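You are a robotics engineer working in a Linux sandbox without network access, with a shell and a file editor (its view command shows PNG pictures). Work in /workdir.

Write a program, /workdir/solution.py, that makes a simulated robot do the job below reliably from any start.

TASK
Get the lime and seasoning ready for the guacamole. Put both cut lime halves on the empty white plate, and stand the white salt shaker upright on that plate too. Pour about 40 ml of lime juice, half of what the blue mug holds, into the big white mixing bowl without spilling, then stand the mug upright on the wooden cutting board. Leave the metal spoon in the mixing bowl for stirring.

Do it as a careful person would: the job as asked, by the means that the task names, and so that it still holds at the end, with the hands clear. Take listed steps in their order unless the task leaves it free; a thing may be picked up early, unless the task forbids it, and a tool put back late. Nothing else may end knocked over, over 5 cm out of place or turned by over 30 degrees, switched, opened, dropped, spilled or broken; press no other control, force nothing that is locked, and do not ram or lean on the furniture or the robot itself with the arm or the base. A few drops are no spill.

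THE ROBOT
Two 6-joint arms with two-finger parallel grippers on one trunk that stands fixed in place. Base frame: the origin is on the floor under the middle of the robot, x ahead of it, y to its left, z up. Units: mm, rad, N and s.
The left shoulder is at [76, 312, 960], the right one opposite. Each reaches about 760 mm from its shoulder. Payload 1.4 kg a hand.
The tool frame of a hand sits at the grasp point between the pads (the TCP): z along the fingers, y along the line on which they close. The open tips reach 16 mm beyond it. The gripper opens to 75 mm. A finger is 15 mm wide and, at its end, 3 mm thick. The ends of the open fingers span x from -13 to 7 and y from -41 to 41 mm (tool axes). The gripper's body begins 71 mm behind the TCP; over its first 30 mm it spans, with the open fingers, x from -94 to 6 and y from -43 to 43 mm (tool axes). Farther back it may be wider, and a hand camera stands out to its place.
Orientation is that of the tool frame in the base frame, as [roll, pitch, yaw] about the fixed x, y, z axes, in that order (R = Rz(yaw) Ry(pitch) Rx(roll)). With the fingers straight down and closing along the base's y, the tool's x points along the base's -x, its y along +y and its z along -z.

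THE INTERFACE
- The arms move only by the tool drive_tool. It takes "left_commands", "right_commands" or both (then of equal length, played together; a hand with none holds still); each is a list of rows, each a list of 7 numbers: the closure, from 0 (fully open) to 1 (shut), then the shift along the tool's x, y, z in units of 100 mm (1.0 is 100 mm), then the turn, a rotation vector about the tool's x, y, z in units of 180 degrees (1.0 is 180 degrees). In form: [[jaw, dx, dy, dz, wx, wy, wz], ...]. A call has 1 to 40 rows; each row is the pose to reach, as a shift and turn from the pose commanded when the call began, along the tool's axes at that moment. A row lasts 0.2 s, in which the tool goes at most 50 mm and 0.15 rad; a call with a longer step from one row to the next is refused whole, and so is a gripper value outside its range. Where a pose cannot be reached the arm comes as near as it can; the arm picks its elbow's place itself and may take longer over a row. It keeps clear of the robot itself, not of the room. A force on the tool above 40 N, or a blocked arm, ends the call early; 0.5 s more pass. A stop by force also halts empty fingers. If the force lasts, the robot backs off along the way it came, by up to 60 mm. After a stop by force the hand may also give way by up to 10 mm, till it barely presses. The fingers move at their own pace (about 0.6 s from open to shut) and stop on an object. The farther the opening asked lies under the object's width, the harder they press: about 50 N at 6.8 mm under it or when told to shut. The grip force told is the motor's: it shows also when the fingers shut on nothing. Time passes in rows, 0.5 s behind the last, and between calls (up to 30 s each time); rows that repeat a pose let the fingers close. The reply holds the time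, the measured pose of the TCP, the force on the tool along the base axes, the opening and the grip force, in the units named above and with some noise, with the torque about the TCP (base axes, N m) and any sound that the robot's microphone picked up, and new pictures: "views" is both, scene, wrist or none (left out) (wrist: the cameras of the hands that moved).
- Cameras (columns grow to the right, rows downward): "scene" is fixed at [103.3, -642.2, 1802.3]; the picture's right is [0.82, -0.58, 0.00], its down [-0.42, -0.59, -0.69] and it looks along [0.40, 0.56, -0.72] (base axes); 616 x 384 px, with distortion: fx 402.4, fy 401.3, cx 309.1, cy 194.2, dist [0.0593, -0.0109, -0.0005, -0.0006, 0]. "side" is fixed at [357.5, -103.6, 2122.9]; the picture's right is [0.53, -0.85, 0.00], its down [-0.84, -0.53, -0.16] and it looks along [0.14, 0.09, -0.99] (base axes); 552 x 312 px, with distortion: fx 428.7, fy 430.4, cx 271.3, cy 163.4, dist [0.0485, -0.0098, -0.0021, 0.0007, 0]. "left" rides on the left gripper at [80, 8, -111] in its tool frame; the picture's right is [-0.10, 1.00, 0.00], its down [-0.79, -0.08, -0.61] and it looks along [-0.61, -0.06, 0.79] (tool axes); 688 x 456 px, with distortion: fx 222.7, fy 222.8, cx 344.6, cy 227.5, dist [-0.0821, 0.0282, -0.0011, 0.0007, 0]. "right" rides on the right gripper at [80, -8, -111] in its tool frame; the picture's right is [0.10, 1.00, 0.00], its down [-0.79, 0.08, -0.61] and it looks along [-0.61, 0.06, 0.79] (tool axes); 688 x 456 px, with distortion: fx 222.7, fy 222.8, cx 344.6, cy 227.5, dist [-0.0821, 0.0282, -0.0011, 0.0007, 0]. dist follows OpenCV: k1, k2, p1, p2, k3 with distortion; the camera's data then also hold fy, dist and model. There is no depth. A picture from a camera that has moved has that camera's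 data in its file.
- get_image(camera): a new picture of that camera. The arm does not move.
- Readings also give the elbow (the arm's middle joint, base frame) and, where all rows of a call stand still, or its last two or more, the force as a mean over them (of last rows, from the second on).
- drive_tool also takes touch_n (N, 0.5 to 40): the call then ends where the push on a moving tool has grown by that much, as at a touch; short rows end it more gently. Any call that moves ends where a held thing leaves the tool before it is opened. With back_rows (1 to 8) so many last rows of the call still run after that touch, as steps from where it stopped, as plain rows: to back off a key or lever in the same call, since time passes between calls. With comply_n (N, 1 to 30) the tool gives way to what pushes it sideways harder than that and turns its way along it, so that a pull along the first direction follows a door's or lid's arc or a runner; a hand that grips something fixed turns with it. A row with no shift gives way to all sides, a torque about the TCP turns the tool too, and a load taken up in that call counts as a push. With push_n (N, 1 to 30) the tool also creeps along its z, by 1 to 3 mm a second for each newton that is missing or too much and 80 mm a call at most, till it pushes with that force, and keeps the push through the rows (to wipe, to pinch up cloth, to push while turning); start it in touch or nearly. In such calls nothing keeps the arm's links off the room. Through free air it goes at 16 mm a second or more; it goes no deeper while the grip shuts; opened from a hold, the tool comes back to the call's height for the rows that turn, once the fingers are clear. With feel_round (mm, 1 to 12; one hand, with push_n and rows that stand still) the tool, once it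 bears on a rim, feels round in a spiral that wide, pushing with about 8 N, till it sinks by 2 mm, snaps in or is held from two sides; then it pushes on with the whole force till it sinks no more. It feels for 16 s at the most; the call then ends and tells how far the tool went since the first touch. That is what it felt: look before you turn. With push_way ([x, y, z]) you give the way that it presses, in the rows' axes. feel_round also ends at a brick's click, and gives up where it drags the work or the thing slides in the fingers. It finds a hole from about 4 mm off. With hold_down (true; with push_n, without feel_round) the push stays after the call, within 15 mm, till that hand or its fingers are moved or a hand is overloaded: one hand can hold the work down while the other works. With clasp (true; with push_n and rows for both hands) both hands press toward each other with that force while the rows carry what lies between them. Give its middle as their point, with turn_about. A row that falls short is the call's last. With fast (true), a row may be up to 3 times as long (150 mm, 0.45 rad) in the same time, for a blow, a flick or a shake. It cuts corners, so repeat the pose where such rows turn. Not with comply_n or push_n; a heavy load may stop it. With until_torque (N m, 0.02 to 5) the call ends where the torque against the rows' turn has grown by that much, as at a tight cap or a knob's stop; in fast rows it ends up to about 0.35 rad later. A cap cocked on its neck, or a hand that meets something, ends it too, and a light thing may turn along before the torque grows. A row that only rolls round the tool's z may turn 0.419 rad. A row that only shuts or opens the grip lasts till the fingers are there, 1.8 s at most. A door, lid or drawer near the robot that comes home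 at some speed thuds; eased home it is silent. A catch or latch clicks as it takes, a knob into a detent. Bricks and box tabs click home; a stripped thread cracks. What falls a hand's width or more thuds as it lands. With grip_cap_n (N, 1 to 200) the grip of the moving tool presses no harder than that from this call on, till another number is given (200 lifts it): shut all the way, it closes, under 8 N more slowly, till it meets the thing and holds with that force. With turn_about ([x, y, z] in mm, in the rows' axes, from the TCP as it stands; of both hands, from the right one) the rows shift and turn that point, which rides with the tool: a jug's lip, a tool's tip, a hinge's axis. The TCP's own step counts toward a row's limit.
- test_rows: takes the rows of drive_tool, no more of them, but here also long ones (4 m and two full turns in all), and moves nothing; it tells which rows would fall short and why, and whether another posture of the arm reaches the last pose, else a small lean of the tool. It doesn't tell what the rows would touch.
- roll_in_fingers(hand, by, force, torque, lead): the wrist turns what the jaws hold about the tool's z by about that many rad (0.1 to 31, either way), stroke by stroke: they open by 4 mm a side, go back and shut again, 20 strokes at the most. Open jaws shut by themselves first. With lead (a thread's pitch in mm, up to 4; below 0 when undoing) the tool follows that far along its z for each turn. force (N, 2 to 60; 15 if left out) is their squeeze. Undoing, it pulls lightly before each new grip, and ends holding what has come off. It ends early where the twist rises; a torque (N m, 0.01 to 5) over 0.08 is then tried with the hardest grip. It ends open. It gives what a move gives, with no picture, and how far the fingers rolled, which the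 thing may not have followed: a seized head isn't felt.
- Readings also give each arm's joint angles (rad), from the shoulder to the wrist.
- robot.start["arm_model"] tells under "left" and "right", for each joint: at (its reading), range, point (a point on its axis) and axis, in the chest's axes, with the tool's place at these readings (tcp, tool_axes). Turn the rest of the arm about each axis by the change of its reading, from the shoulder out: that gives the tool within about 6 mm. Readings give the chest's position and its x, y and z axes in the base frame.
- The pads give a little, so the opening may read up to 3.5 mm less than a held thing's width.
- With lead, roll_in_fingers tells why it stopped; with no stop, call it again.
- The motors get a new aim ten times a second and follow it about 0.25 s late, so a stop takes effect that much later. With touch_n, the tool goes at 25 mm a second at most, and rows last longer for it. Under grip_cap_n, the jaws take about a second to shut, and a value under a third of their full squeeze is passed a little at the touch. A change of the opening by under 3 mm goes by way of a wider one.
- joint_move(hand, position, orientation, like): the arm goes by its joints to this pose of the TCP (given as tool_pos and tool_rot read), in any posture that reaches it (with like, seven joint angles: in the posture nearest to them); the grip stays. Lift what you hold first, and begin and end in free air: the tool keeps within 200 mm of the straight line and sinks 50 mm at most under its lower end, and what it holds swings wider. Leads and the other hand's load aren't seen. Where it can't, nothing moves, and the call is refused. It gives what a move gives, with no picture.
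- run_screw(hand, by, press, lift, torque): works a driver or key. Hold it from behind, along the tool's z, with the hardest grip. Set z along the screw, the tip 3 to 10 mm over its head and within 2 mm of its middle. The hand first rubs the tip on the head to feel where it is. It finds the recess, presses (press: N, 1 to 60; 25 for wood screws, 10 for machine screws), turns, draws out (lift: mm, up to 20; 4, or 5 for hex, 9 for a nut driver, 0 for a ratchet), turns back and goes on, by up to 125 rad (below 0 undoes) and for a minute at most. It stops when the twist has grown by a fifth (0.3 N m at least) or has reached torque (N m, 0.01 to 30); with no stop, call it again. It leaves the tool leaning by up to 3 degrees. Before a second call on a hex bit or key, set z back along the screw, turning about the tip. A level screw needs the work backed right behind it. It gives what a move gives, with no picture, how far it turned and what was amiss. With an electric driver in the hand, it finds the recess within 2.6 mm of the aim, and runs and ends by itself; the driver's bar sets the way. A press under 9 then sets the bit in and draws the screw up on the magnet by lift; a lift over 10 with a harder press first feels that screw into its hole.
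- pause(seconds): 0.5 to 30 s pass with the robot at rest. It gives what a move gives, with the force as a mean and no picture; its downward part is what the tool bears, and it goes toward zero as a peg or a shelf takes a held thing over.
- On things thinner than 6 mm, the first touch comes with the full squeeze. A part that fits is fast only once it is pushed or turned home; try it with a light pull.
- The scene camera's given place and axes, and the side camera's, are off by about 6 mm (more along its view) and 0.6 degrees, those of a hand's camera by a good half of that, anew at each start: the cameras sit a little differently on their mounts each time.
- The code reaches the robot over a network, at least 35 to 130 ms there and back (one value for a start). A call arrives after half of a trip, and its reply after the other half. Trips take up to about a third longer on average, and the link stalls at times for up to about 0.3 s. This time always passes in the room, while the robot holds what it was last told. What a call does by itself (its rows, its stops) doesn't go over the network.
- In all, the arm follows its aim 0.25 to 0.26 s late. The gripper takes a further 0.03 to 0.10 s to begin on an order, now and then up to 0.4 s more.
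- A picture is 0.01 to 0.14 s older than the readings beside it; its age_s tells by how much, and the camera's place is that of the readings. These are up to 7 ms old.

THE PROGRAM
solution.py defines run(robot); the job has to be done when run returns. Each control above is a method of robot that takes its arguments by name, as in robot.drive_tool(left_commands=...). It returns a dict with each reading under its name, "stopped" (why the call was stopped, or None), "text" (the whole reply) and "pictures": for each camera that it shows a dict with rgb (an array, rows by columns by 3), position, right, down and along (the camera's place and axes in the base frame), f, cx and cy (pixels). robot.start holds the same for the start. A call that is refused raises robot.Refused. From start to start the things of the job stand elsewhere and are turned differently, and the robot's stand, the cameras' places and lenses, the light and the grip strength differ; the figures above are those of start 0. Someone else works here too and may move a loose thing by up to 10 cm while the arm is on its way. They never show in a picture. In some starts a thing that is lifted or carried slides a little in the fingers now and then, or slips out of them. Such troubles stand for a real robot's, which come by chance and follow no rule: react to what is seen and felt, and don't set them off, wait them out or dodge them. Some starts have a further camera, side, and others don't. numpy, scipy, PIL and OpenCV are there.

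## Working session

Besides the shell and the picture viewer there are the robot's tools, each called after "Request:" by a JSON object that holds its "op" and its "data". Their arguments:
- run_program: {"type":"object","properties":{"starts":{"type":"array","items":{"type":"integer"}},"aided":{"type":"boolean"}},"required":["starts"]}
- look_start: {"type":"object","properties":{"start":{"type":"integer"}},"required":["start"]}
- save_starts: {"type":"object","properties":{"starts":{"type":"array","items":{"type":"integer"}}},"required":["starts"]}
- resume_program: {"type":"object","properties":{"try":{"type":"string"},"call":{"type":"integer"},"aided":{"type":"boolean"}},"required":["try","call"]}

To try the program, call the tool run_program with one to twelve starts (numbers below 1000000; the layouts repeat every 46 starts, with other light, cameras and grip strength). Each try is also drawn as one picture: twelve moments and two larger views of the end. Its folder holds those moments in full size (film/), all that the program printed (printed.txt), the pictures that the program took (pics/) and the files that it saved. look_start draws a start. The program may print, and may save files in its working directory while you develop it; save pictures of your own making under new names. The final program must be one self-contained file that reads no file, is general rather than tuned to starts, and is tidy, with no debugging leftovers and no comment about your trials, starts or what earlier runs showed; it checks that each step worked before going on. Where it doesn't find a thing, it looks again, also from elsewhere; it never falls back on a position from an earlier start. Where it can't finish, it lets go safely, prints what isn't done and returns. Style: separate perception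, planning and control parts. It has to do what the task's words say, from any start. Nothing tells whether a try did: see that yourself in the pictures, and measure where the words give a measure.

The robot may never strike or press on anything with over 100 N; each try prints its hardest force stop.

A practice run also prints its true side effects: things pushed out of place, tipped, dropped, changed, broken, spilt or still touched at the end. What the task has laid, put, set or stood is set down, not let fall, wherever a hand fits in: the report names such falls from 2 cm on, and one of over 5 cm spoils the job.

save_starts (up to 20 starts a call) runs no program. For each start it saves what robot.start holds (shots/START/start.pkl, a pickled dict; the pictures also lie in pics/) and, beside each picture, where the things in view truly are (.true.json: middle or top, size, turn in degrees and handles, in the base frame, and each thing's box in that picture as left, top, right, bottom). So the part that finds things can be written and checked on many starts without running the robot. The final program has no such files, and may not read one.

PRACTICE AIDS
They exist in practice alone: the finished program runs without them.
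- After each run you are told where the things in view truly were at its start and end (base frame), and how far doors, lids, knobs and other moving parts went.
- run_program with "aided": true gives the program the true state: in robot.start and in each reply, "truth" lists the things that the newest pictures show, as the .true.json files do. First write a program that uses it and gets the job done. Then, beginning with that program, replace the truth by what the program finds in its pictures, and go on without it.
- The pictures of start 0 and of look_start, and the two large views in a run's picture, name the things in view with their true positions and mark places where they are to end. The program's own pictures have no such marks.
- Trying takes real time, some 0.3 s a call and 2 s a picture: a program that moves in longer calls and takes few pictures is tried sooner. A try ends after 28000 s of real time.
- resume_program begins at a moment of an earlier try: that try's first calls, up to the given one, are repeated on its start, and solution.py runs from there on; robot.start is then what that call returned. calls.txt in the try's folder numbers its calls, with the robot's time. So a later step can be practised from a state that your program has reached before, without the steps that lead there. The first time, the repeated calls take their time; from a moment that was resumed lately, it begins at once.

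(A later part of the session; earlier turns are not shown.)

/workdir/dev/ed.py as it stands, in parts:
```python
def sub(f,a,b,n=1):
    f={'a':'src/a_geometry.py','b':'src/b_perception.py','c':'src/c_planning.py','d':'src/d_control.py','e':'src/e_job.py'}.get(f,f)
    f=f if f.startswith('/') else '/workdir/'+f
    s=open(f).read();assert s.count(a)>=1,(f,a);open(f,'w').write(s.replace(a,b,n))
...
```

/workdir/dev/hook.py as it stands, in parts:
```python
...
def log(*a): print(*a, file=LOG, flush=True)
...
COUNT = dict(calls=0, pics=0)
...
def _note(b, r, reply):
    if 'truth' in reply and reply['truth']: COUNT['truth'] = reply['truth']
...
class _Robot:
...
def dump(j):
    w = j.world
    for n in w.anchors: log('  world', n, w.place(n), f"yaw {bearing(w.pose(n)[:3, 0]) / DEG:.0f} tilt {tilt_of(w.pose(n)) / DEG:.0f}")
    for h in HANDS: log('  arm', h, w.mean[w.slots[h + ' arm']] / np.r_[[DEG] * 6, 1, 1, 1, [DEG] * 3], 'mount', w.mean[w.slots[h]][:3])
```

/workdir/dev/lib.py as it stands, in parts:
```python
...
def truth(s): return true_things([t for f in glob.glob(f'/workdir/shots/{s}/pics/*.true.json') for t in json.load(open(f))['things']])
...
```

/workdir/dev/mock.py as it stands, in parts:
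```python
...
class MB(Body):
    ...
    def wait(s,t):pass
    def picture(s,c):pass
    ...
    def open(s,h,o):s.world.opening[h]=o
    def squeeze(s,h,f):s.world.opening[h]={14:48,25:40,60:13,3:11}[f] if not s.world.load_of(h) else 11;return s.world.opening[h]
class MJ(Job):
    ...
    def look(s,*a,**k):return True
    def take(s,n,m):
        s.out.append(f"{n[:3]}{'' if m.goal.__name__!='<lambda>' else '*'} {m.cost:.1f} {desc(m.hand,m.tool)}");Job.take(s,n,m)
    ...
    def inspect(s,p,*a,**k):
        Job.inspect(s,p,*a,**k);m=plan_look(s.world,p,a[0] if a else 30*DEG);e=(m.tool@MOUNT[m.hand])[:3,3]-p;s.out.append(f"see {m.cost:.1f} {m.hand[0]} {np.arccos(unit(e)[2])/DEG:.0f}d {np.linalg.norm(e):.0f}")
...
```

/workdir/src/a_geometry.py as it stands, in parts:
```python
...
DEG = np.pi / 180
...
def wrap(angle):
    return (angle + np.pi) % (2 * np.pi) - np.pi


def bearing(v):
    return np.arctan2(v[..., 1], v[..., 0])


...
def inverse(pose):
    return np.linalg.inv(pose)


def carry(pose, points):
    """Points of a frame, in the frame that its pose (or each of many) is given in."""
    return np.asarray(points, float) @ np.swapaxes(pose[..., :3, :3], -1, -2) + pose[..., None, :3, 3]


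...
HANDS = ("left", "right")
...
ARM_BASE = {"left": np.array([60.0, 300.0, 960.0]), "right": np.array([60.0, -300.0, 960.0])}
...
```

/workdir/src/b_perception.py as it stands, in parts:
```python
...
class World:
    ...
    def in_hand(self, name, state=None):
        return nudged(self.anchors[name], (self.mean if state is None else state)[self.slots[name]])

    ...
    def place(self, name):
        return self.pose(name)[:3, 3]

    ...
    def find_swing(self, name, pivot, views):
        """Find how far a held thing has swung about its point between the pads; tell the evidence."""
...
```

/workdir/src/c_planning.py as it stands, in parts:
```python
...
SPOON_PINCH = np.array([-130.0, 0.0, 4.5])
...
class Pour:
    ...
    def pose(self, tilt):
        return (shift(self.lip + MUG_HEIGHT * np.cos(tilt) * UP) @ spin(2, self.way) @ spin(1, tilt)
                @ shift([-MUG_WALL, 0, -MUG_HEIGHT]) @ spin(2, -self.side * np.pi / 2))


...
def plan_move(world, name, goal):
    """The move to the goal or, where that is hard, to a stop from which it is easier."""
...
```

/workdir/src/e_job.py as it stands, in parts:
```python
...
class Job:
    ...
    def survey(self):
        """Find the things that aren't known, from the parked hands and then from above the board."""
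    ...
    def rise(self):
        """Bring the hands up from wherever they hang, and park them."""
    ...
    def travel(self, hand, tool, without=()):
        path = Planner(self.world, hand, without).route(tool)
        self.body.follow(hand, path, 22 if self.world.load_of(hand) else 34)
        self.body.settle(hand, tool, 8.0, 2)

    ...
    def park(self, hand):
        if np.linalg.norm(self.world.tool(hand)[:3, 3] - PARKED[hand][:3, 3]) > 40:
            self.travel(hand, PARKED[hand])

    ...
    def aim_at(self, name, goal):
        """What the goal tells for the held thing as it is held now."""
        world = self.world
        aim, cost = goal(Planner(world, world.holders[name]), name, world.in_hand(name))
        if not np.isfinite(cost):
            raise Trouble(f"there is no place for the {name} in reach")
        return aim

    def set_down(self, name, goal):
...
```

```bash
cd /workdir && cat src/d_control.py src/e_job.py
```

```text
# ======================================================================================
# CONTROL: ways become rows for the robot; what the soft joints fall short is made up for
# ======================================================================================

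STIFFNESS = np.array([80, 80, 80, 10, 10, 10]) * 1e3
FRICTION = np.array([0.2, 0.45, 0.45, 0.25, 0.28, 0.12]) * DEG
MOST_BIAS = np.array([1.0, 1.5, 1.5, 2.5, 2.0, 2.0]) * DEG


class Body:
    """Moves the arms and the fingers, and keeps the world's readings fresh.

    A joint's aim leads its angle by the sag under the load, by the rub of its friction,
    and by a bias: what these two leave unexplained.
    """

    def __init__(self, robot, world):
        self.robot, self.world = robot, world
        self.note(robot.start)
        self.aim = dict(world.read)
        self.rub = {hand: np.zeros(6) for hand in HANDS}
        self.closure = dict.fromkeys(HANDS, 0.0)
        self.weight = dict.fromkeys(HANDS, 0.0)
        self.cameras = [name for name in ("scene", "side") if name in robot.start["pictures"]]
        for hand in HANDS:
            world.mounts[hand] = inverse(world.read[hand]) @ camera_pose(robot.start["pictures"][hand])

    def note(self, reply):
        for hand in HANDS:
            pose = shift(reply[hand + "_tool_pos"])
            pose[:3, :3] = Rotation.from_euler("xyz", reply[hand + "_tool_rot"]).as_matrix()
            self.world.note_arm(hand, pose, reply[hand + "_width"])

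    def picture(self, camera):
        view = View(camera, self.robot.get_image(camera=camera)["pictures"][camera])
        if camera in HANDS:
            self.world.note_arm(camera, view.given @ inverse(self.world.mounts[camera]), self.world.opening[camera])
        return view

    def wait(self, seconds):
        self.note(self.robot.pause(seconds=seconds))

    def holds(self, hand):
        """Whether the shut fingers have something of the load's width between them."""
        load = self.world.load_of(hand)
        return bool(load) and self.world.opening[hand] > GRIPS[kind_of(load)].widths[0]

    def send(self, hand, poses, **options):
        """Drive through poses, as the robot reads them, one for each row."""
        for first in range(0, len(poses), 40):
            steps = inverse(self.aim[hand]) @ poses[first:first + 40]
            turns = Rotation.from_matrix(steps[:, :3, :3]).as_rotvec()
            rows = np.c_[np.full(len(steps), self.closure[hand]), steps[:, :3, 3] / 100, turns / np.pi]
            try:
                reply = self.robot.drive_tool(**{hand + "_commands": rows.tolist()}, **options)
            except self.robot.Refused as refusal:
                raise Trouble(f"the robot refused a move: {refusal}") from refusal
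            self.note(reply)
            self.aim[hand] = self.aim[hand] @ steps[-1]
            if reply["stopped"]:
                self.aim[hand], self.rub[hand] = self.world.read[hand], np.zeros(6)
                raise Trouble(f"the {hand} arm was stopped: {reply['stopped']}")
            if self.world.load_of(hand) and not self.holds(hand):
                raise Trouble(f"the {self.world.load_of(hand)} slipped out")

    def glide(self, hand, poses, pace):
        """Drive along poses at so many mm a row, easing in and out."""
        poses = np.concatenate([[self.aim[hand]], poses])
        twists = np.array([twist_between(a, b) for a, b in zip(poses, poses[1:])])
        sizes = np.maximum(np.linalg.norm(twists[:, :3], axis=1), 300 * np.linalg.norm(twists[:, 3:], axis=1)) + 1e-6
        way = np.r_[0, np.cumsum(sizes)]
        count = int(way[-1] / pace) + 2
        speeds = np.minimum(np.minimum(np.arange(count) + 1, count - np.arange(count)), 2)
        stations = np.cumsum(speeds) / speeds.sum() * way[-1]
        index = np.clip(np.searchsorted(way, stations) - 1, 0, len(twists) - 1)
        rows = [nudged(poses[i], twists[i] * (station - way[i]) / sizes[i]) for i, station in zip(index, stations)]
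        self.send(hand, np.array(rows + rows[-1:]))

    def give(self, hand, angles):
        """How far the joints give way for each newton that the load weighs."""
        load = self.world.load_of(hand)
        centre = carry(self.world.in_hand(load), [shape_of(load).centre]) if load else np.zeros((1, 3))
        tried = angles[..., None, :] + 1e-4 * np.eye(7, 6)
        heights = carry(arm_frames(hand, tried)[3], centre)[..., 0, 2]
        return (heights[..., :6] - heights[..., 6:]) / 1e-4 / STIFFNESS

    def bias(self, hand):
        angles = self.world.angles(hand)
        lead = self.world.arm(hand).true_angles(self.aim[hand]) - angles
        return lead - self.weight[hand] * self.give(hand, angles) - self.rub[hand]

    def weigh(self, hand):
        """Correct the weight of a freely hanging load by how far the wrist sags."""
        give, weight = self.give(hand, self.world.angles(hand))[3], self.weight[hand]
        change = self.bias(hand)[3] * give / (give**2 + 0.01**2)
        self.weight[hand] = np.clip(weight + change, 0.75 * weight, 1.3 * weight)

    def follow(self, hand, path, pace, keep_bias=False):
        """Drive along a way of true joint angles."""
        bias = np.clip(self.bias(hand), -MOST_BIAS, MOST_BIAS) * keep_bias
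        sags, rubs = self.weight[hand] * self.give(hand, path), [self.rub[hand]]
        for step, sag in zip(np.diff(path, axis=0), sags):
            limit = FRICTION + 0.1 * np.abs(sag)
            rubs.append(np.clip(rubs[-1] + 5 * step, -limit, limit))
        self.rub[hand] = rubs[-1]
        self.glide(hand, self.world.arm(hand).read_pose(path + sags + rubs + bias)[1:], pace)

    def slide(self, hand, goal, pace, keep_bias=False):
        """Go straight to a tool pose."""
        self.follow(hand, straight_way(self.world.arm(hand), self.world.tool(hand), goal), pace, keep_bias)

    def settle(self, hand, goal, tolerance, tries=3):
        """Go on toward a tool pose till the readings are within so many mm of it."""
        for _ in range(tries):
            miss = twist_between(self.world.tool(hand), goal)
            if np.linalg.norm(miss[:3]) + 40 * np.linalg.norm(miss[3:]) < tolerance + 0.4:
                break
            self.slide(hand, goal, 8, keep_bias=True)

    def unload(self, hand):
        """Let what the load stands on take its weight."""
        self.weight[hand] = 0.0
        self.follow(hand, np.array([self.world.angles(hand)] * 2), 8)

    def open(self, hand, opening):
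        self.closure[hand] = 1 - opening / FULL_OPENING
        self.send(hand, np.array([self.aim[hand]] * 2))

    def squeeze(self, hand, force):
        """Shut the fingers with this force; tell their opening."""
        self.closure[hand] = 1.0
        self.send(hand, np.array([self.aim[hand]] * 3), grip_cap_n=force)
        return self.world.opening[hand]


# ======================================================================================
# THE JOB: each step is done, checked, and tried anew where the check fails
# ======================================================================================

SURE = 0.04  # the least sureness at which pictures confirm a thing
TRIES = 5
JUICE_TO_KEEP, JUICE_SLACK = 40.0, 8.0
# The mug's tilt at which it is still safe to carry, at which it is about to pour, and at which half is left.
CARRY_TILT, READY_TILT, HALF_TILT = 48 * DEG, 61 * DEG, 75.4 * DEG
ML_FOR_A_RAD = 4.3 / DEG
SPOON_GRIP = 25.0


class Job:
    def __init__(self, robot):
        self.world = World()
        self.body = Body(robot, self.world)
        self.views = []
        self.pour_tilt, self.poured, self.juice_checked = HALF_TILT, False, False

    # ---- seeing

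    def look(self, *cameras, at=()):
        """Take pictures. Search anew for the things looked at, and for others that have moved.

        Tell whether the pictures confirm all the things that were looked at.
        """
        world = self.world
        for name in world.anchors:
            if name in at or world.holders[name]:
                world.unsettle(name)
        self.views = [self.body.picture(camera) for camera in cameras]
        sureness = world.absorb_all(self.views)
        doubted = [name for name, sure in sureness.items() if not world.holders[name]
                   and sure < (SURE if name in at else -0.15 if "scene" in cameras else -1)]
        if doubted:
            self.views += [self.body.picture(camera) for camera in self.body.cameras if camera not in cameras]
            for name in doubted:
                world.look_for(name, self.views, world.place(name), 130)
            sureness = world.absorb_all(self.views)
        return all(sureness[name] > SURE for name in at)

    def inspect(self, point, slant=30 * DEG, at=()):
        """Look down on a point with a hand's camera."""
        move = plan_look(self.world, point, slant)
        self.make_room(move.hand)
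        self.travel(move.hand, move.tool)
        return self.look(move.hand, at=at)

    def survey(self):
        """Find the things that aren't known, from the parked hands and then from above the board."""
        world = self.world
        self.views = [self.body.picture(camera) for camera in (*self.body.cameras, *HANDS)]
        for view in self.views[-2:]:
            if world.opening[view.name] > 70:
                world.calibrate_mount(view)
        missing = world.survey(self.views)
        for across in (0, -200, 200, -400):
            if missing and "board" in world.anchors:
                fixed = self.views[:len(self.body.cameras)]
                self.inspect(carry(world.pose("board"), [[0, across, BOARD_THICKNESS]])[0], 45 * DEG)
                self.views = fixed + self.views
                missing = world.survey(self.views)

    def need(self, *names):
        if any(name not in self.world.anchors for name in names):
            self.survey()
        for name in names:
            if name not in self.world.anchors:
                raise Trouble(f"the {name} can't be found")

    # ---- moving

    def rise(self):
        """Bring the hands up from wherever they hang, and park them."""
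        for hand in HANDS:
            tool = self.world.tool(hand)
            if tool[2, 3] < BOARD_TOP + 60:
                options = hand_pose([tool[0, 3] - 10, tool[1, 3], BOARD_TOP + 60], 0.0, np.arange(10, 60, 5) * DEG)
                slack = self.world.arm(hand).solve(options)[1]
                self.body.slide(hand, options[np.argmax(np.minimum(slack, 5))], 35)
            self.body.slide(hand, PARKED[hand], 35)

    def travel(self, hand, tool, without=()):
        path = Planner(self.world, hand, without).route(tool)
        self.body.follow(hand, path, 22 if self.world.load_of(hand) else 34)
        self.body.settle(hand, tool, 8.0, 2)

    def slide(self, hand, tool, pace, tolerance):
        self.body.slide(hand, tool, pace, keep_bias=True)
        self.body.settle(hand, tool, tolerance)

    def park(self, hand):
        if np.linalg.norm(self.world.tool(hand)[:3, 3] - PARKED[hand][:3, 3]) > 40:
            self.travel(hand, PARKED[hand])

    def make_room(self, hand):
        for other in HANDS:
            if other != hand:
                self.park(other)

    # ---- taking and setting down

    def approach(self, name, hand, tool):
        """Bring the open fingers round a thing, looking twice on the way."""
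        world, planned = self.world, self.world.pose(name)
        self.make_room(hand)
        self.body.open(hand, GRIPS[kind_of(name)].opening)
        self.travel(hand, backed_off(tool, HOVER))
        for cameras, distance, tolerance in (((hand, "scene"), 25, 3.0), ((hand,), 0, 1.5)):
            if not self.look(*cameras, at=[name]):
                world.forget(name)
                raise Trouble(f"the {name} isn't where it was")
            moved = twist_between(planned, world.pose(name)) * ([1, 1, 1, 0, 0, not shape_of(name).round])
            aim = nudged(planned, moved) @ inverse(planned) @ tool
            miss = twist_between(tool, aim)
            if np.linalg.norm(miss[:3]) > 14 or np.linalg.norm(miss[3:]) > 15 * DEG:
                raise Moved(f"the {name} has moved")
            self.slide(hand, backed_off(aim, distance), 12, tolerance)

    def take(self, name, move):
        world, body, hand, grip = self.world, self.body, move.hand, GRIPS[kind_of(name)]
        self.approach(name, hand, move.tool)
        width = body.squeeze(hand, grip.force)
        if not grip.widths[0] < width < grip.widths[1]:
            raise Trouble(f"the fingers shut to {width:.0f} mm on the {name}")
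        tool = world.tool(hand)
        world.put_in_hand(name, hand, inverse(tool) @ world.pose(name))
        body.weight[hand] = shape_of(name).weight
        body.slide(hand, lifted(tool, HOVER), 14)
        if name != "spoon":
            body.weigh(hand)
            body.settle(hand, lifted(tool, HOVER), 8.0, 1)
            self.look(hand)

    def aim_at(self, name, goal):
        """What the goal tells for the held thing as it is held now."""
        world = self.world
        aim, cost = goal(Planner(world, world.holders[name]), name, world.in_hand(name))
        if not np.isfinite(cost):
            raise Trouble(f"there is no place for the {name} in reach")
        return aim

    def set_down(self, name, goal):
        world, hand = self.world, self.world.holders[name]
        self.travel(hand, lifted(self.aim_at(name, goal) @ inverse(world.in_hand(name)), HOVER))
        self.look(hand, "scene")
        pose = self.aim_at(name, goal)
        hover = lifted(pose @ inverse(world.in_hand(name)), HOVER)
        if np.linalg.norm(twist_between(world.tool(hand), hover) * [1, 1, 1, 150, 150, 150]) > 25:
            self.travel(hand, hover)
        self.slide(hand, lifted(pose @ inverse(world.in_hand(name)), 20), 12, 3.0)
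        self.look(hand)
        tool = pose @ inverse(world.in_hand(name))
        self.body.slide(hand, shift(-2 * UP) @ tool, 6, keep_bias=True)
        self.body.settle(hand, tool, 3.0, 2)
        self.let_go(name, pose)

    def let_go(self, name, pose):
        world, body, hand = self.world, self.body, self.world.holders[name]
        body.unload(hand)
        world.put(name, pose, 4.0)
        body.open(hand, GRIPS[kind_of(name)].release)
        body.slide(hand, backed_off(world.tool(hand), HOVER), 14)
        if name != "spoon" and not self.look(hand, at=[name]):
            world.forget(name)
            raise Trouble(f"the {name} isn't where it was set down")

    def fetch(self, name, goal):
        """Take a thing in a way that suits the goal, setting it down on the way where that helps."""
        for _ in range(4):
            move = plan_move(self.world, name, goal)
            self.take(name, move)
            if move.goal is goal:
                return
            self.set_down(name, move.goal)
        raise Trouble(f"no good hold on the {name} was found")

    # ---- the steps

    def put_on_plate(self, name):
        self.need("plate", name)
        self.fetch(name, onto_plate)
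        self.set_down(name, onto_plate)

    def tilt_mug(self, pour, tilt, pace, tolerance):
        world, hand = self.world, self.world.holders["mug"]
        self.slide(hand, pour.pose(tilt) @ inverse(world.in_hand("mug")), pace, tolerance)

    def pour(self):
        world, body = self.world, self.body
        self.need("bowl", "mug")
        self.inspect(world.place("mug") + MUG_HEIGHT * UP, 22 * DEG, at=["mug"])
        world.juice(self.views[0])
        self.fetch("mug", over_bowl)
        hand = world.holders["mug"]
        for _ in range(3):
            pour, bowl = self.aim_at("mug", over_bowl), world.place("bowl")
            self.travel(hand, pour.pose(CARRY_TILT) @ inverse(world.in_hand("mug")))
            if self.look(hand, "scene", at=["bowl"]) and np.linalg.norm(world.place("bowl") - bowl) < 10:
                break
        else:
            raise Trouble("the bowl isn't under the mug")
        self.tilt_mug(pour, READY_TILT, 8, 3.0)
        self.look(hand, *body.cameras)
        self.tilt_mug(pour, self.pour_tilt - 2 * DEG, 2.5, 10.0)
        for _ in range(4):
            short = self.pour_tilt - tilt_of(world.pose("mug"))
            if short > 0.25 * DEG:
                lip = shift(carry(pour.pose(self.pour_tilt), [MUG_HEIGHT * UP])[0]) @ spin(2, pour.way)
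                body.slide(hand, lip @ spin(1, short) @ inverse(lip) @ world.tool(hand), 2.5, keep_bias=True)
        self.poured = True
        body.wait(1.0)
        self.tilt_mug(pour, CARRY_TILT, 10, 10.0)
        self.set_down("mug", onto_board)

    def check_juice(self):
        world = self.world
        self.inspect(world.place("mug") + MUG_HEIGHT * UP, 22 * DEG, at=["mug"])
        left, fit = world.juice(self.views[0])

    def lay_spoon(self):
        world, body = self.world, self.body
        self.need("bowl", "spoon")
        self.inspect(carry(world.pose("spoon"), [[-60, 0, 0]])[0], at=["spoon"])
        move = plan_move(world, "spoon", hanging)
        self.take("spoon", move)
        hand = move.hand
        self.travel(hand, self.aim_at("spoon", hanging) @ inverse(world.in_hand("spoon")), without=["spoon"])
        body.wait(1.0)
        body.squeeze(hand, SPOON_GRIP)
        world.find_swing("spoon", SPOON_PINCH, [body.picture(camera) for camera in (hand, *body.cameras)])
        self.look(hand)
        self.set_down("spoon", into_bowl)
```

```bash
cd /workdir && cat dev/hook.py dev/mock.py dev/lib.py dev/build.sh dev/ed.py; ls runs
```

```text
# ---------------------------------------------------------------- dev hook
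import pickle, time, traceback, copy
np.set_printoptions(precision=1, suppress=True, linewidth=200)
LOG = open('log.txt', 'w')
def log(*a): print(*a, file=LOG, flush=True)
def _wrap(cls, name, before=None, after=None):
    old = getattr(cls, name)
    def new(self, *a, **k):
        if before: before(self, *a, **k)
        r = old(self, *a, **k)
        if after: after(self, r, *a, **k)
        return r
    setattr(cls, name, new)
JL = open('joints.pkl', 'wb')
COUNT = dict(calls=0, pics=0)
def _draw(w, v, k=1):
    im = np.ascontiguousarray(np.uint8(np.clip(v.rgb[..., ::-1], 0, 255)))
    z = np.zeros((6, len(w.mean)))
    for m in w.thing_marks(v, {n: z for n in list(w.anchors) + ['camera']}):
        px, st = v.trace(m.points, m.normals); sc = np.linalg.norm(st, axis=1)
        miss, step = v.find_edges(m.colour, px, unit(st), np.clip(2 * sc, 3, 7))
        for a, o, s, c in zip(px, miss, step, sc):
            im[int(a[1] + .5), int(a[0] + .5)] = (255, 0, 255) if s < .1 else (0, 255, 0) if abs(o) < max(1.5, 1.8 * c) else (0, 0, 255)
    return im
def _pic(self, v, camera):
    COUNT['pics'] += 1; COUNT['calls'] += 1; v.n = COUNT['calls']
def _abs_before(w, v):
    v.before = {h: w.tool(h) for h in HANDS}
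    pickle.dump((w.__dict__, v.name, v.raw), open(f'w{v.n:03d}.pkl', 'wb')) if not getattr(v, 'saved', 0) else 0
    v.saved = 1
def _abs(w, fits, v):
    d = twist_between(v.before[v.name], w.tool(v.name)) if v.name in HANDS else np.zeros(6)
    log(f"  see {v.n} {v.name} dtool {d[:3]} {d[3:] / DEG}", ' '.join(f"{n[:3]}:{a:.2f}/{b:.2f}" for n, (a, b) in fits.items()))
    for n, h in w.holders.items():
        if h: log(f"    held {n} foot {w.place(n)} tilt {tilt_of(w.pose(n)) / DEG:.1f} moved {w.mean[w.slots[n]][:3]} {w.mean[w.slots[n]][3:] / DEG}")
    cv2.imwrite(f'v{v.n:03d}.jpg', _draw(w, v), [1, 93])
def _view(v, r, name, picture): v.raw = picture
def _note(b, r, reply):
    if 'truth' in reply and reply['truth']: COUNT['truth'] = reply['truth']
def _send(b, r, h, poses, **k):
    R = b.reply; t = b.world.tool(h)
    pickle.dump((COUNT['calls'], h, poses, b.world.read[h], R[h + '_joint angles'], b.world.load_of(h), R[h + '_force']), JL); JL.flush()
    log(f"    call {COUNT['calls']} t={R['t']} {h[0]} rows {len(poses)} at {t[:3, 3]} p{np.arccos(-t[2, 2]) / DEG:.0f} lead {(b.aim[h] - b.world.read[h])[:3, 3]} F {R[h + '_force']} w {R[h + '_width']} g {R[h + '_gripper_force']}", k or '')
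class _Robot:
    def __init__(s, r): s.r = r; s.start = r.start; s.Refused = r.Refused
    def get_image(s, **k): return s.r.get_image(**k)
    def __getattr__(s, n):
        def f(**k):
            r = getattr(s.r, n)(**k); COUNT['calls'] += 1
            extra = [l for l in r['text'].split('\n') if l.strip() and not l.startswith(('t:', 'left_', 'right_', 'chest', 'Done', 'truth', 'left joints allow', 'right joints allow'))]
            if r['stopped'] or extra: log('    !!', r['stopped'], ' | '.join(extra)[:400])
            return r
        return f
_wrap(View, '__init__', None, _view); _wrap(Body, 'picture', None, _pic); _wrap(World, 'absorb', _abs_before, _abs); _wrap(Body, 'note', None, _note); _wrap(Body, 'send', None, _send)
_wrap(Body, 'settle', None, lambda b, r, h, g, **k: log(f"   settled {twist_between(b.world.tool(h), g)[:3]}"))
_wrap(World, 'search', None, lambda w, r, n, *a, **k: log(f"  search {n} {r[0][:3, 3]} yaw {bearing(r[0][:3, 0]) / DEG:.0f} merit {r[1]:.2f}"))
for _n in ('take', 'set_down', 'let_go', 'park', 'survey', 'pour', 'recover', 'lay_spoon', 'hang_spoon'):
    if hasattr(Job, _n): _wrap(Job, _n, (lambda n: lambda j, *a, **k: log(n.upper(), *[x for x in a if isinstance(x, str)], f"cpu {time.process_time():.0f}"))(_n))
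def dump(j):
    w = j.world
    for n in w.anchors: log('  world', n, w.place(n), f"yaw {bearing(w.pose(n)[:3, 0]) / DEG:.0f} tilt {tilt_of(w.pose(n)) / DEG:.0f}")
    for h in HANDS: log('  arm', h, w.mean[w.slots[h + ' arm']] / np.r_[[DEG] * 6, 1, 1, 1, [DEG] * 3], 'mount', w.mean[w.slots[h]][:3])
exec(open('/workdir/dev/lib.py').read())
import traceback
MOUNT={h:inverse(rpose(start(0),h))@camera_pose(start(0)['pictures'][h]) for h in HANDS}
def desc(h,t):
    z=t[:3,2];return f"{h[0]} p{np.arccos(-z[2])/DEG:.0f} h{wrap(bearing(t[:3,1])-np.pi/2-bearing(t[:3,3]-ARM_BASE[h]))/DEG:.0f}"
class MB(Body):
    def __init__(s,w):
        s.world=w;w.mounts=MOUNT
        for h in HANDS:w.note_arm(h,PARKED[h],75.)
        s.weight=dict.fromkeys(HANDS,0.);s.cameras=['scene']
    def follow(s,h,path,pace,keep_bias=False):s.world.note_arm(h,s.world.arm(h).read_pose(path[-1]),s.world.opening[h])
    def weigh(s,h):pass
    def wait(s,t):pass
    def picture(s,c):pass
    def settle(s,*a):pass
    def open(s,h,o):s.world.opening[h]=o
    def squeeze(s,h,f):s.world.opening[h]={14:48,25:40,60:13,3:11}[f] if not s.world.load_of(h) else 11;return s.world.opening[h]
class MJ(Job):
    def __init__(s,n):
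        Job.__init__.__globals__['Body']=lambda r,w:MB(w)
        Job.__init__(s,None);s.out=[];s.views=[None]
        for k,p in truth(n).items():s.world.put(k,p,1.)
    def look(s,*a,**k):return True
    def take(s,n,m):
        s.out.append(f"{n[:3]}{'' if m.goal.__name__!='<lambda>' else '*'} {m.cost:.1f} {desc(m.hand,m.tool)}");Job.take(s,n,m)
    def let_go(s,n,p):
        h=s.world.holders[n];s.out[-1]+=' > '+desc(h,s.world.tool(h))+(f' s{np.arcsin(-p[2,0])/DEG:.0f}' if n=='spoon' else '');Job.let_go(s,n,p)
    def inspect(s,p,*a,**k):
        Job.inspect(s,p,*a,**k);m=plan_look(s.world,p,a[0] if a else 30*DEG);e=(m.tool@MOUNT[m.hand])[:3,3]-p;s.out.append(f"see {m.cost:.1f} {m.hand[0]} {np.arccos(unit(e)[2])/DEG:.0f}d {np.linalg.norm(e):.0f}")
World.juice=lambda w,v:(40. ,1.)
def _swing(w,n,piv,views):
    h=w.holders[n];t=w.tool(h);p=shift(carry(w.pose(n),[piv])[0]);o=[p@t[:3,:3].tolist().__class__ and 0 for _ in ()]
    held=w.in_hand(n);pv=shift(carry(held,[piv])[0]);opts=pv@spin(1,np.arange(-180,180,2)*DEG)@inverse(pv)@held
    k=(t@opts)[:,2,0].argmin();w.put_in_hand(n,h,opts[k]);return 1.
World.find_swing=_swing
if __name__=='__main__':
  for n in eval(sys.argv[1]):
    j=MJ(n);w=j.world;t0=time.process_time()
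    steps=[(lambda k=k:j.put_on_plate(k)) for k in sorted(LIMES,key=lambda k:w.place(k)[0])+['salt']]+[j.pour,j.check_juice,j.lay_spoon,lambda:[j.park(h) for h in HANDS]]
    for st in steps:
        try:st()
        except Trouble as e:
            j.out.append('!!'+str(e)+' @'+'/'.join(f.name for f in traceback.extract_tb(e.__traceback__)[1:]))
            for h in HANDS:
                if w.load_of(h):w.forget(w.load_of(h))
                w.note_arm(h,PARKED[h],75.)
    print(n,f'{time.process_time()-t0:.0f}s',' | '.join(j.out),flush=True)
import glob,pickle,json,time,sys
for f in sorted(glob.glob('/workdir/src/*.py')):exec(compile(open(f).read(),f,'exec'))
sys.path.insert(0,'/workdir/dev')
from mont import mont
np.set_printoptions(precision=1,suppress=True,linewidth=200)
def start(s): return pickle.load(open(f'/workdir/shots/{s}/start.pkl','rb'))
def rpose(r,h):
    p=shift(r[h+'_tool_pos']);p[:3,:3]=Rotation.from_euler('xyz',r[h+'_tool_rot']).as_matrix();return p
def true_things(L):
    K={'cutting board':'board','mixing bowl':'bowl','side plate':'plate','salt shaker':'salt','mug':'mug','lime half':'lime','spoon':'spoon'};T={}
    L=sorted({(t['name'],tuple(t['centre'])):t for t in L if 'centre' in t and t['name'] in K}.items())
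    for _,t in L:
        k=K[t['name']];yaw=float(t['yaw'])*DEG;p=np.r_[np.array(t['centre'][:2],float),t['foot_top_z'][0]]
        if k=='lime':k=LIMES[LIMES[0] in T]
        if k=='mug':p=p-19*level(yaw)
        if k=='spoon':p=p+63*level(yaw)
        if k=='board':yaw=1*DEG
        T[k]=shift(p)@spin(2,yaw if k in('mug','spoon','board') else 0)
    if 'board' not in T and 'bowl' in T:T['board']=shift(T['bowl'][:3,3]+[-86,-30,-20])@spin(2,DEG)
    return T
def truth(s): return true_things([t for f in glob.glob(f'/workdir/shots/{s}/pics/*.true.json') for t in json.load(open(f))['things']])
def draw(w,v,k=2):
    im=cv2.resize(np.uint8(np.clip(v.rgb[...,::-1],0,255)),None,fx=k,fy=k,interpolation=cv2.INTER_CUBIC)
    w.prepare(v);z=np.zeros((6,len(w.mean)))
    for m in w.thing_marks(v,{n:z for n in list(w.anchors)+['camera']}):
        px,st=v.trace(m.points,m.normals);sc=np.linalg.norm(st,axis=1);miss,step=v.find_edges(m.colour,px,unit(st),np.clip(2*sc,3,7))
        for a,o,s,c in zip(px,miss,step,sc):cv2.circle(im,tuple(((a+.5)*k).astype(int)),1,(255,0,255) if s<.1 else (0,255,0) if abs(o)<max(1.5,1.8*c) else (0,0,255),-1)
    return im
#!/bin/bash
# build.sh [dev files appended]
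cd /workdir; cat src/*.py "$@" > solution.py
def sub(f,a,b,n=1):
    f={'a':'src/a_geometry.py','b':'src/b_perception.py','c':'src/c_planning.py','d':'src/d_control.py','e':'src/e_job.py'}.get(f,f)
    f=f if f.startswith('/') else '/workdir/'+f
    s=open(f).read();assert s.count(a)>=1,(f,a);open(f,'w').write(s.replace(a,b,n))
def between(f,a,z,b):
    f={'a':'src/a_geometry.py','b':'src/b_perception.py','c':'src/c_planning.py','d':'src/d_control.py','e':'src/e_job.py'}.get(f,f)
    f=f if f.startswith('/') else '/workdir/'+f
    s=open(f).read();i=s.index(a);j=s.index(z,i) if z else len(s);open(f,'w').write(s[:i]+b+s[j:])
004_start0
005_start0
005_start15
005_start36
005_start9
006_start0
007_start38
008_start38
009_start38
```

```bash
cd /workdir && ls runs/007_start38 runs/007_start38/* | head -40; cat runs/007_start38/printed.txt | head -5; cat dev/x2.py | head -60; cat dev/mock_a.txt | cut -c1-260 | head -12
```

```text
runs/007_start38/calls.txt
runs/007_start38/film.png
runs/007_start38/joints.pkl
runs/007_start38/log.txt
runs/007_start38/printed.txt
runs/007_start38/solution.py
runs/007_start38/v004.jpg
runs/007_start38/v005.jpg
runs/007_start38/v006.jpg
runs/007_start38/v007.jpg
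runs/007_start38/v010.jpg
runs/007_start38/v011.jpg
runs/007_start38/v012.jpg
runs/007_start38/v015.jpg
runs/007_start38/v016.jpg
runs/007_start38/v017.jpg
runs/007_start38/v025.jpg
runs/007_start38/v026.jpg
runs/007_start38/v027.jpg
runs/007_start38/v028.jpg
runs/007_start38/v029.jpg
runs/007_start38/v031.jpg
runs/007_start38/v032.jpg
runs/007_start38/v033.jpg
runs/007_start38/v036.jpg
runs/007_start38/v037.jpg
runs/007_start38/v039.jpg
runs/007_start38/v040.jpg
runs/007_start38/v043.jpg
runs/007_start38/v044.jpg
runs/007_start38/v046.jpg
runs/007_start38/v047.jpg
runs/007_start38/v050.jpg
runs/007_start38/v051.jpg
runs/007_start38/v053.jpg
runs/007_start38/v054.jpg
runs/007_start38/v057.jpg
runs/007_start38/v058.jpg
runs/007_start38/v060.jpg
runs/007_start38/v061.jpg


def run(robot):
    j = Job(_Robot(robot)); w = j.world
    try:
        j.rise(); log(j.survey()); dump(j)
        c, h, t = plan_grasp(w, 'mug', lambda pl, ih: plan_pour(pl, ih)[1])
        home = w.pose('mug')
        j.take('mug', h, t)
        j.look('scene', 'side')
        P, c = plan_pour(Planner(w, h), w.in_hand('mug')); log(P, c)
        j.travel(h, P.pose(48 * DEG) @ inverse(w.in_hand('mug')))
        j.look(h, 'scene', 'side')
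        for a in (55, 60, 63, 66, 69, 72, 75.7):
            log('TILT', a)
            j.slide(h, P.pose(a * DEG) @ inverse(w.in_hand('mug')), 6, tries=1)
            j.look(h, 'side'); j.body.wait(2); j.look(h, 'scene')
        j.slide(h, P.pose(48 * DEG) @ inverse(w.in_hand('mug')), 10, tries=0)
        j.look(h, 'scene', 'side')
        j.set_down('mug', lambda: board_spots(w, 'mug', home[:3, 3]))
        j.park(h); j.look('scene', 'side', h); dump(j)
    except Exception:
        log(traceback.format_exc()); print(traceback.format_exc())
0 11s fir 0.5 r p46 h1 > r p46 h14 | sec 1.3 r p46 h3 > r p46 h-7 | sal 0.4 r p71 h-1 > r p71 h-12 | see 2.2 r 49d 150 | mug* 0.5 r p40 h-29 > r p40 h24 | mug 0.3 l p68 h-16 > l p68 h1 | see 2.2 r 49d 150 | see 1.3 l 49d 150 | spo 2.0 l p48 h-3 > l p83 h-3 s40
1 22s fir 0.5 r p46 h-2 > r p46 h2 | sec 1.0 r p46 h1 > r p46 h-26 | sal 0.5 r p71 h4 > r p71 h-16 | see 2.4 l 49d 150 | !!the mug is out of reach @pour/fetch/plan_move | see 2.4 l 49d 150 | see 0.4 l 31d 150 | spo 1.8 l p32 h-60 > l p80 h0 s44
2 20s fir 0.5 r p46 h1 > r p46 h13 | sec 1.3 r p46 h3 > r p46 h-8 | sal 0.6 r p71 h-1 > r p71 h-13 | see 2.5 l 49d 180 | mug 0.8 l p62 h-65 > l p62 h1 | see 2.2 r 49d 150 | see 0.8 l 43d 150 | spo 1.9 l p32 h19 > l p80 h0 s44
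3 10s fir 0.5 r p46 h1 > r p46 h0 | sec 1.4 r p50 h3 > r p50 h-4 | sal 1.0 r p76 h3 > r p76 h6 | see 2.4 r 49d 180 | mug 0.5 l p62 h-40 > l p62 h1 | see 2.2 r 49d 150 | see 1.1 l 43d 220 | spo 1.9 l p48 h-0 > l p83 h-3 s40
4 25s fir* 0.6 l p46 h0 > l p46 h0 | fir 0.5 r p46 h0 > r p46 h-11 | sec* 1.8 l p53 h-1 > l p53 h0 | sec 1.3 r p50 h0 > r p50 h-7 | !!the salt is out of reach @<lambda>/put_on_plate/fetch/plan_move | see 2.2 l 49d 150 | mug* 0.7 l p40 h43 > l p40 h-25 | mug 0.
5 21s fir 0.5 r p46 h1 > r p46 h11 | sec 1.5 r p50 h3 > r p50 h-0 | sal 0.3 r p65 h1 > r p65 h13 | see 3.2 r 55d 180 | mug 0.4 r p62 h-33 > r p62 h-0 | see 1.6 r 43d 150 | see 0.5 l 37d 150 | spo 1.8 l p32 h-39 > l p80 h0 s44
6 20s fir 0.5 r p46 h1 > r p46 h11 | sec 1.5 r p50 h3 > r p50 h-0 | sal 0.2 r p58 h-1 > r p58 h13 | see 3.1 r 55d 150 | mug 0.3 l p68 h-5 > l p68 h1 | see 2.2 r 49d 150 | see 0.5 l 37d 150 | spo 1.8 l p40 h5 > l p80 h0 s44
7 17s fir 0.5 r p46 h1 > r p46 h13 | sec 1.4 r p50 h3 > r p50 h1 | sal 1.2 r p76 h12 > r p76 h14 | see 2.3 l 49d 150 | mug* 0.5 r p40 h16 > r p40 h-28 | mug 0.4 r p62 h24 > r p62 h-0 | see 1.6 r 43d 150 | see 0.8 l 43d 150 | spo 1.7 l p40 h-6 > l p83 h0 s41
8 15s fir 0.5 r p46 h1 > r p46 h1 | sec 0.9 r p41 h3 > r p41 h15 | sal 1.3 r p76 h0 > r p76 h-3 | see 3.1 r 49d 220 | mug 0.4 r p62 h-38 > r p62 h-0 | see 1.6 r 43d 150 | see 0.9 l 43d 150 | spo 1.9 l p48 h-21 > l p83 h-3 s40
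9 25s fir 0.5 r p46 h-4 > r p46 h14 | sec 1.0 r p46 h-2 > r p46 h-15 | sal 0.3 r p65 h8 > r p65 h-5 | see 1.9 l 43d 150 | mug* 0.9 l p40 h46 > l p40 h-38 | mug 0.6 r p62 h55 > r p62 h2 | see 2.0 r 43d 150 | see 1.4 l 49d 180 | spo 2.0 l p40 h19 > l p80 h0 s44
10 22s fir 0.5 r p46 h-4 > r p46 h9 | sec 1.0 r p46 h-2 > r p46 h-27 | sal 0.4 r p71 h-2 > r p71 h-10 | see 3.1 l 55d 150 | mug 0.4 l p62 h36 > l p62 h-3 | see 2.2 r 49d 150 | see 0.5 l 37d 150 | spo 1.8 l p32 h14 > l p80 h0 s44
11 9s fir 0.5 r p46 h-3 > r p46 h10 | sec 1.7 r p50 h-0 > r p50 h-2 | !!the salt is out of reach @<lambda>/put_on_plate/fetch/plan_move | see 2.8 l 49d 180 | mug* 1.0 l p40 h6 > l p40 h-36 | mug 0.9 r p68 h33 > r p68 h3 | see 3.1 r 55d 150 | see 2.1 l 55d 220 
```

```bash
cd /workdir/dev && python - <<'E'
from ed import *
sub('/workdir/dev/hook.py',"    R = b.reply; t","    R = COUNT['reply']; t")
sub('/workdir/dev/hook.py',"def _note(b, r, reply):\n","def _note(b, r, reply):\n    COUNT['reply'] = reply\n")
sub('/workdir/dev/hook.py',"""extra = [l for l in r['text'].split('\\n') if l.strip() and not l.startswith(('t:', 'left_', 'right_', 'chest', 'Done', 'truth', 'left joints allow', 'right joints allow'))]""",
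"""extra = [l for l in r['text'].split('\\n') if l.strip() and not l.startswith(('t:', 'left_', 'right_', 'chest', 'truth')) and 'joints allow' not in l and not (l.startswith('Done') and len(l) < 40)]""")
sub('/workdir/dev/hook.py',"lambda b, r, h, g, **k: log","lambda b, r, h, g, *a, **k: log")
E
python - <<'E'
exec(open('/workdir/dev/lib.py').read())
for s in range(46):
    T=truth(s)
    if 'spoon' not in T: print(s,'none');continue
    p=T['spoon'];pin=carry(p,[SPOON_PINCH])[0];h=min(HANDS,key=lambda h:np.linalg.norm(pin-ARM_BASE[h]))
    print(s,h[0],'r%.0f'%np.linalg.norm((pin-ARM_BASE[h])[:2]),'yaw%.0f'%(wrap(bearing(p[:3,0])-bearing(pin-ARM_BASE[h]))/DEG),'z%.0f'%p[2,3],'bowl r',[int(np.linalg.norm((T['bowl'][:3,3]-ARM_BASE[k])[:2])) for k in HANDS],end=' | ')
E
grep -n "Done" /workdir/runs/007_start38/calls.txt | head -3; head -5 /workdir/runs/007_start38/calls.txt | cut -c1-200
```

```text
0 l r634 yaw-171 z935 bowl r [720, 711] | 1 l r423 yaw-60 z935 bowl r [683, 758] | 2 l r461 yaw18 z935 bowl r [720, 711] | 3 l r622 yaw-168 z935 bowl r [720, 711] | 4 l r527 yaw-27 z935 bowl r [702, 884] | 5 l r425 yaw-39 z935 bowl r [720, 711] | 6 l r429 yaw5 z935 bowl r [720, 711] | 7 l r593 yaw174 z935 bowl r [720, 711] | 8 l r610 yaw171 z935 bowl r [720, 711] | 9 l r512 yaw18 z935 bowl r [700, 733] | 10 l r411 yaw14 z935 bowl r [700, 733] | 11 l r705 yaw-172 z935 bowl r [746, 778] | 12 l r545 yaw18 z935 bowl r [720, 711] | 13 l r625 yaw-159 z935 bowl r [720, 711] | 14 l r675 yaw-165 z935 bowl r [720, 711] | 15 l r501 yaw162 z935 bowl r [602, 807] | 16 l r522 yaw16 z935 bowl r [720, 711] | 17 l r677 yaw-164 z935 bowl r [720, 711] | 18 l r503 yaw-117 z935 bowl r [601, 877] | 19 l r603 yaw-155 z935 bowl r [720, 711] | 20 l r687 yaw-154 z935 bowl r [787, 740] | 21 l r433 yaw16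 z935 bowl r [720, 711] | 22 l r527 yaw-29 z935 bowl r [601, 877] | 23 l r392 yaw-2 z935 bowl r [620, 744] | 24 l r509 yaw-16 z935 bowl r [683, 758] | 25 l r580 yaw-151 z935 bowl r [720, 711] | 26 l r586 yaw136 z935 bowl r [581, 962] | 27 l r497 yaw-19 z935 bowl r [650, 877] | 28 l r578 yaw-163 z935 bowl r [720, 711] | 29 l r641 yaw172 z935 bowl r [720, 711] | 30 l r613 yaw-155 z935 bowl r [720, 711] | 31 l r462 yaw-1 z935 bowl r [720, 711] | 32 l r684 yaw177 z935 bowl r [746, 778] | 33 l r566 yaw-152 z935 bowl r [720, 711] | 34 l r505 yaw5 z935 bowl r [683, 758] | 35 l r423 yaw-75 z935 bowl r [650, 877] | 36 l r534 yaw-29 z935 bowl r [601, 877] | 37 l r512 yaw9 z935 bowl r [659, 814] | 38 l r606 yaw-168 z935 bowl r [720, 711] | 39 l r482 yaw-0 z935 bowl r [683, 758] | 40 l r429 yaw-30 z935 bowl r [560, 736] | 41 l r435 yaw-4 z935 bowl r [683, 758] | 42 l r470 yaw7 z935 bowl r [720, 711] | 43 l r601 yaw179 z935 bowl r [602, 807] | 44 l r645 yaw-172 z935 bowl r [700, 733] | 45 l r665 yaw-164 z935 bowl r [700, 733] | 1 2.2 s drive_tool
2 4.0 s drive_tool
3 5.9 s drive_tool
4 6.0 s get_image
5 6.1 s get_image
```

```bash
cd /workdir && cat > dev/x3.py <<'E'


def tr(name):
    return [{k: v for k, v in t.items() if k not in ('box',)} for t in COUNT.get('truth', []) if t.get('name') == name][:1]


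def run(robot):
    j = Job(_Robot(robot)); w = j.world; b = j.body
    GRIPS['spoon'].force = 25
    try:
        j.rise(); j.survey(); dump(j)
        j.inspect(carry(w.pose("spoon"), [[-60, 0, 0]])[0], at=["spoon"]); dump(j); log(tr('spoon'))
        move = plan_move(w, "spoon", hanging); h = move.hand
        j.take("spoon", move)
        j.look(h); log(tr('spoon'))
        j.travel(h, j.aim_at("spoon", hanging) @ inverse(w.in_hand("spoon")))
        j.look(h, 'scene'); log(tr('spoon'))
        for f in (5, 3, 2, 1.2):
            b.squeeze(h, f); b.wait(1.0)
            m = w.find_swing("spoon", SPOON_PINCH, [b.picture(c) for c in (h, 'scene')])
            log('CAP', f, 'merit', m, 'slope', np.arcsin(-w.pose('spoon')[2, 0]) / DEG, w.place('spoon'), tr('spoon'))
        b.squeeze(h, 25)
        m = w.find_swing("spoon", SPOON_PINCH, [b.picture(c) for c in (h, *b.cameras)])
        log('CAP', f, 'merit', m, 'slope', np.arcsin(-w.pose('spoon')[2, 0]) / DEG, w.place('spoon'), tr('spoon'))
        j.look(h)
        j.set_down("spoon", into_bowl)
        j.look(h, *b.cameras); log(tr('spoon'))
        j.park(h); j.look(*b.cameras); dump(j)
    except Exception:
        log(traceback.format_exc()); print(traceback.format_exc())
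E
dev/build.sh dev/hook.py dev/x3.py && python -c "import ast;ast.parse(open('solution.py').read())"
```

```text
(no output)
```

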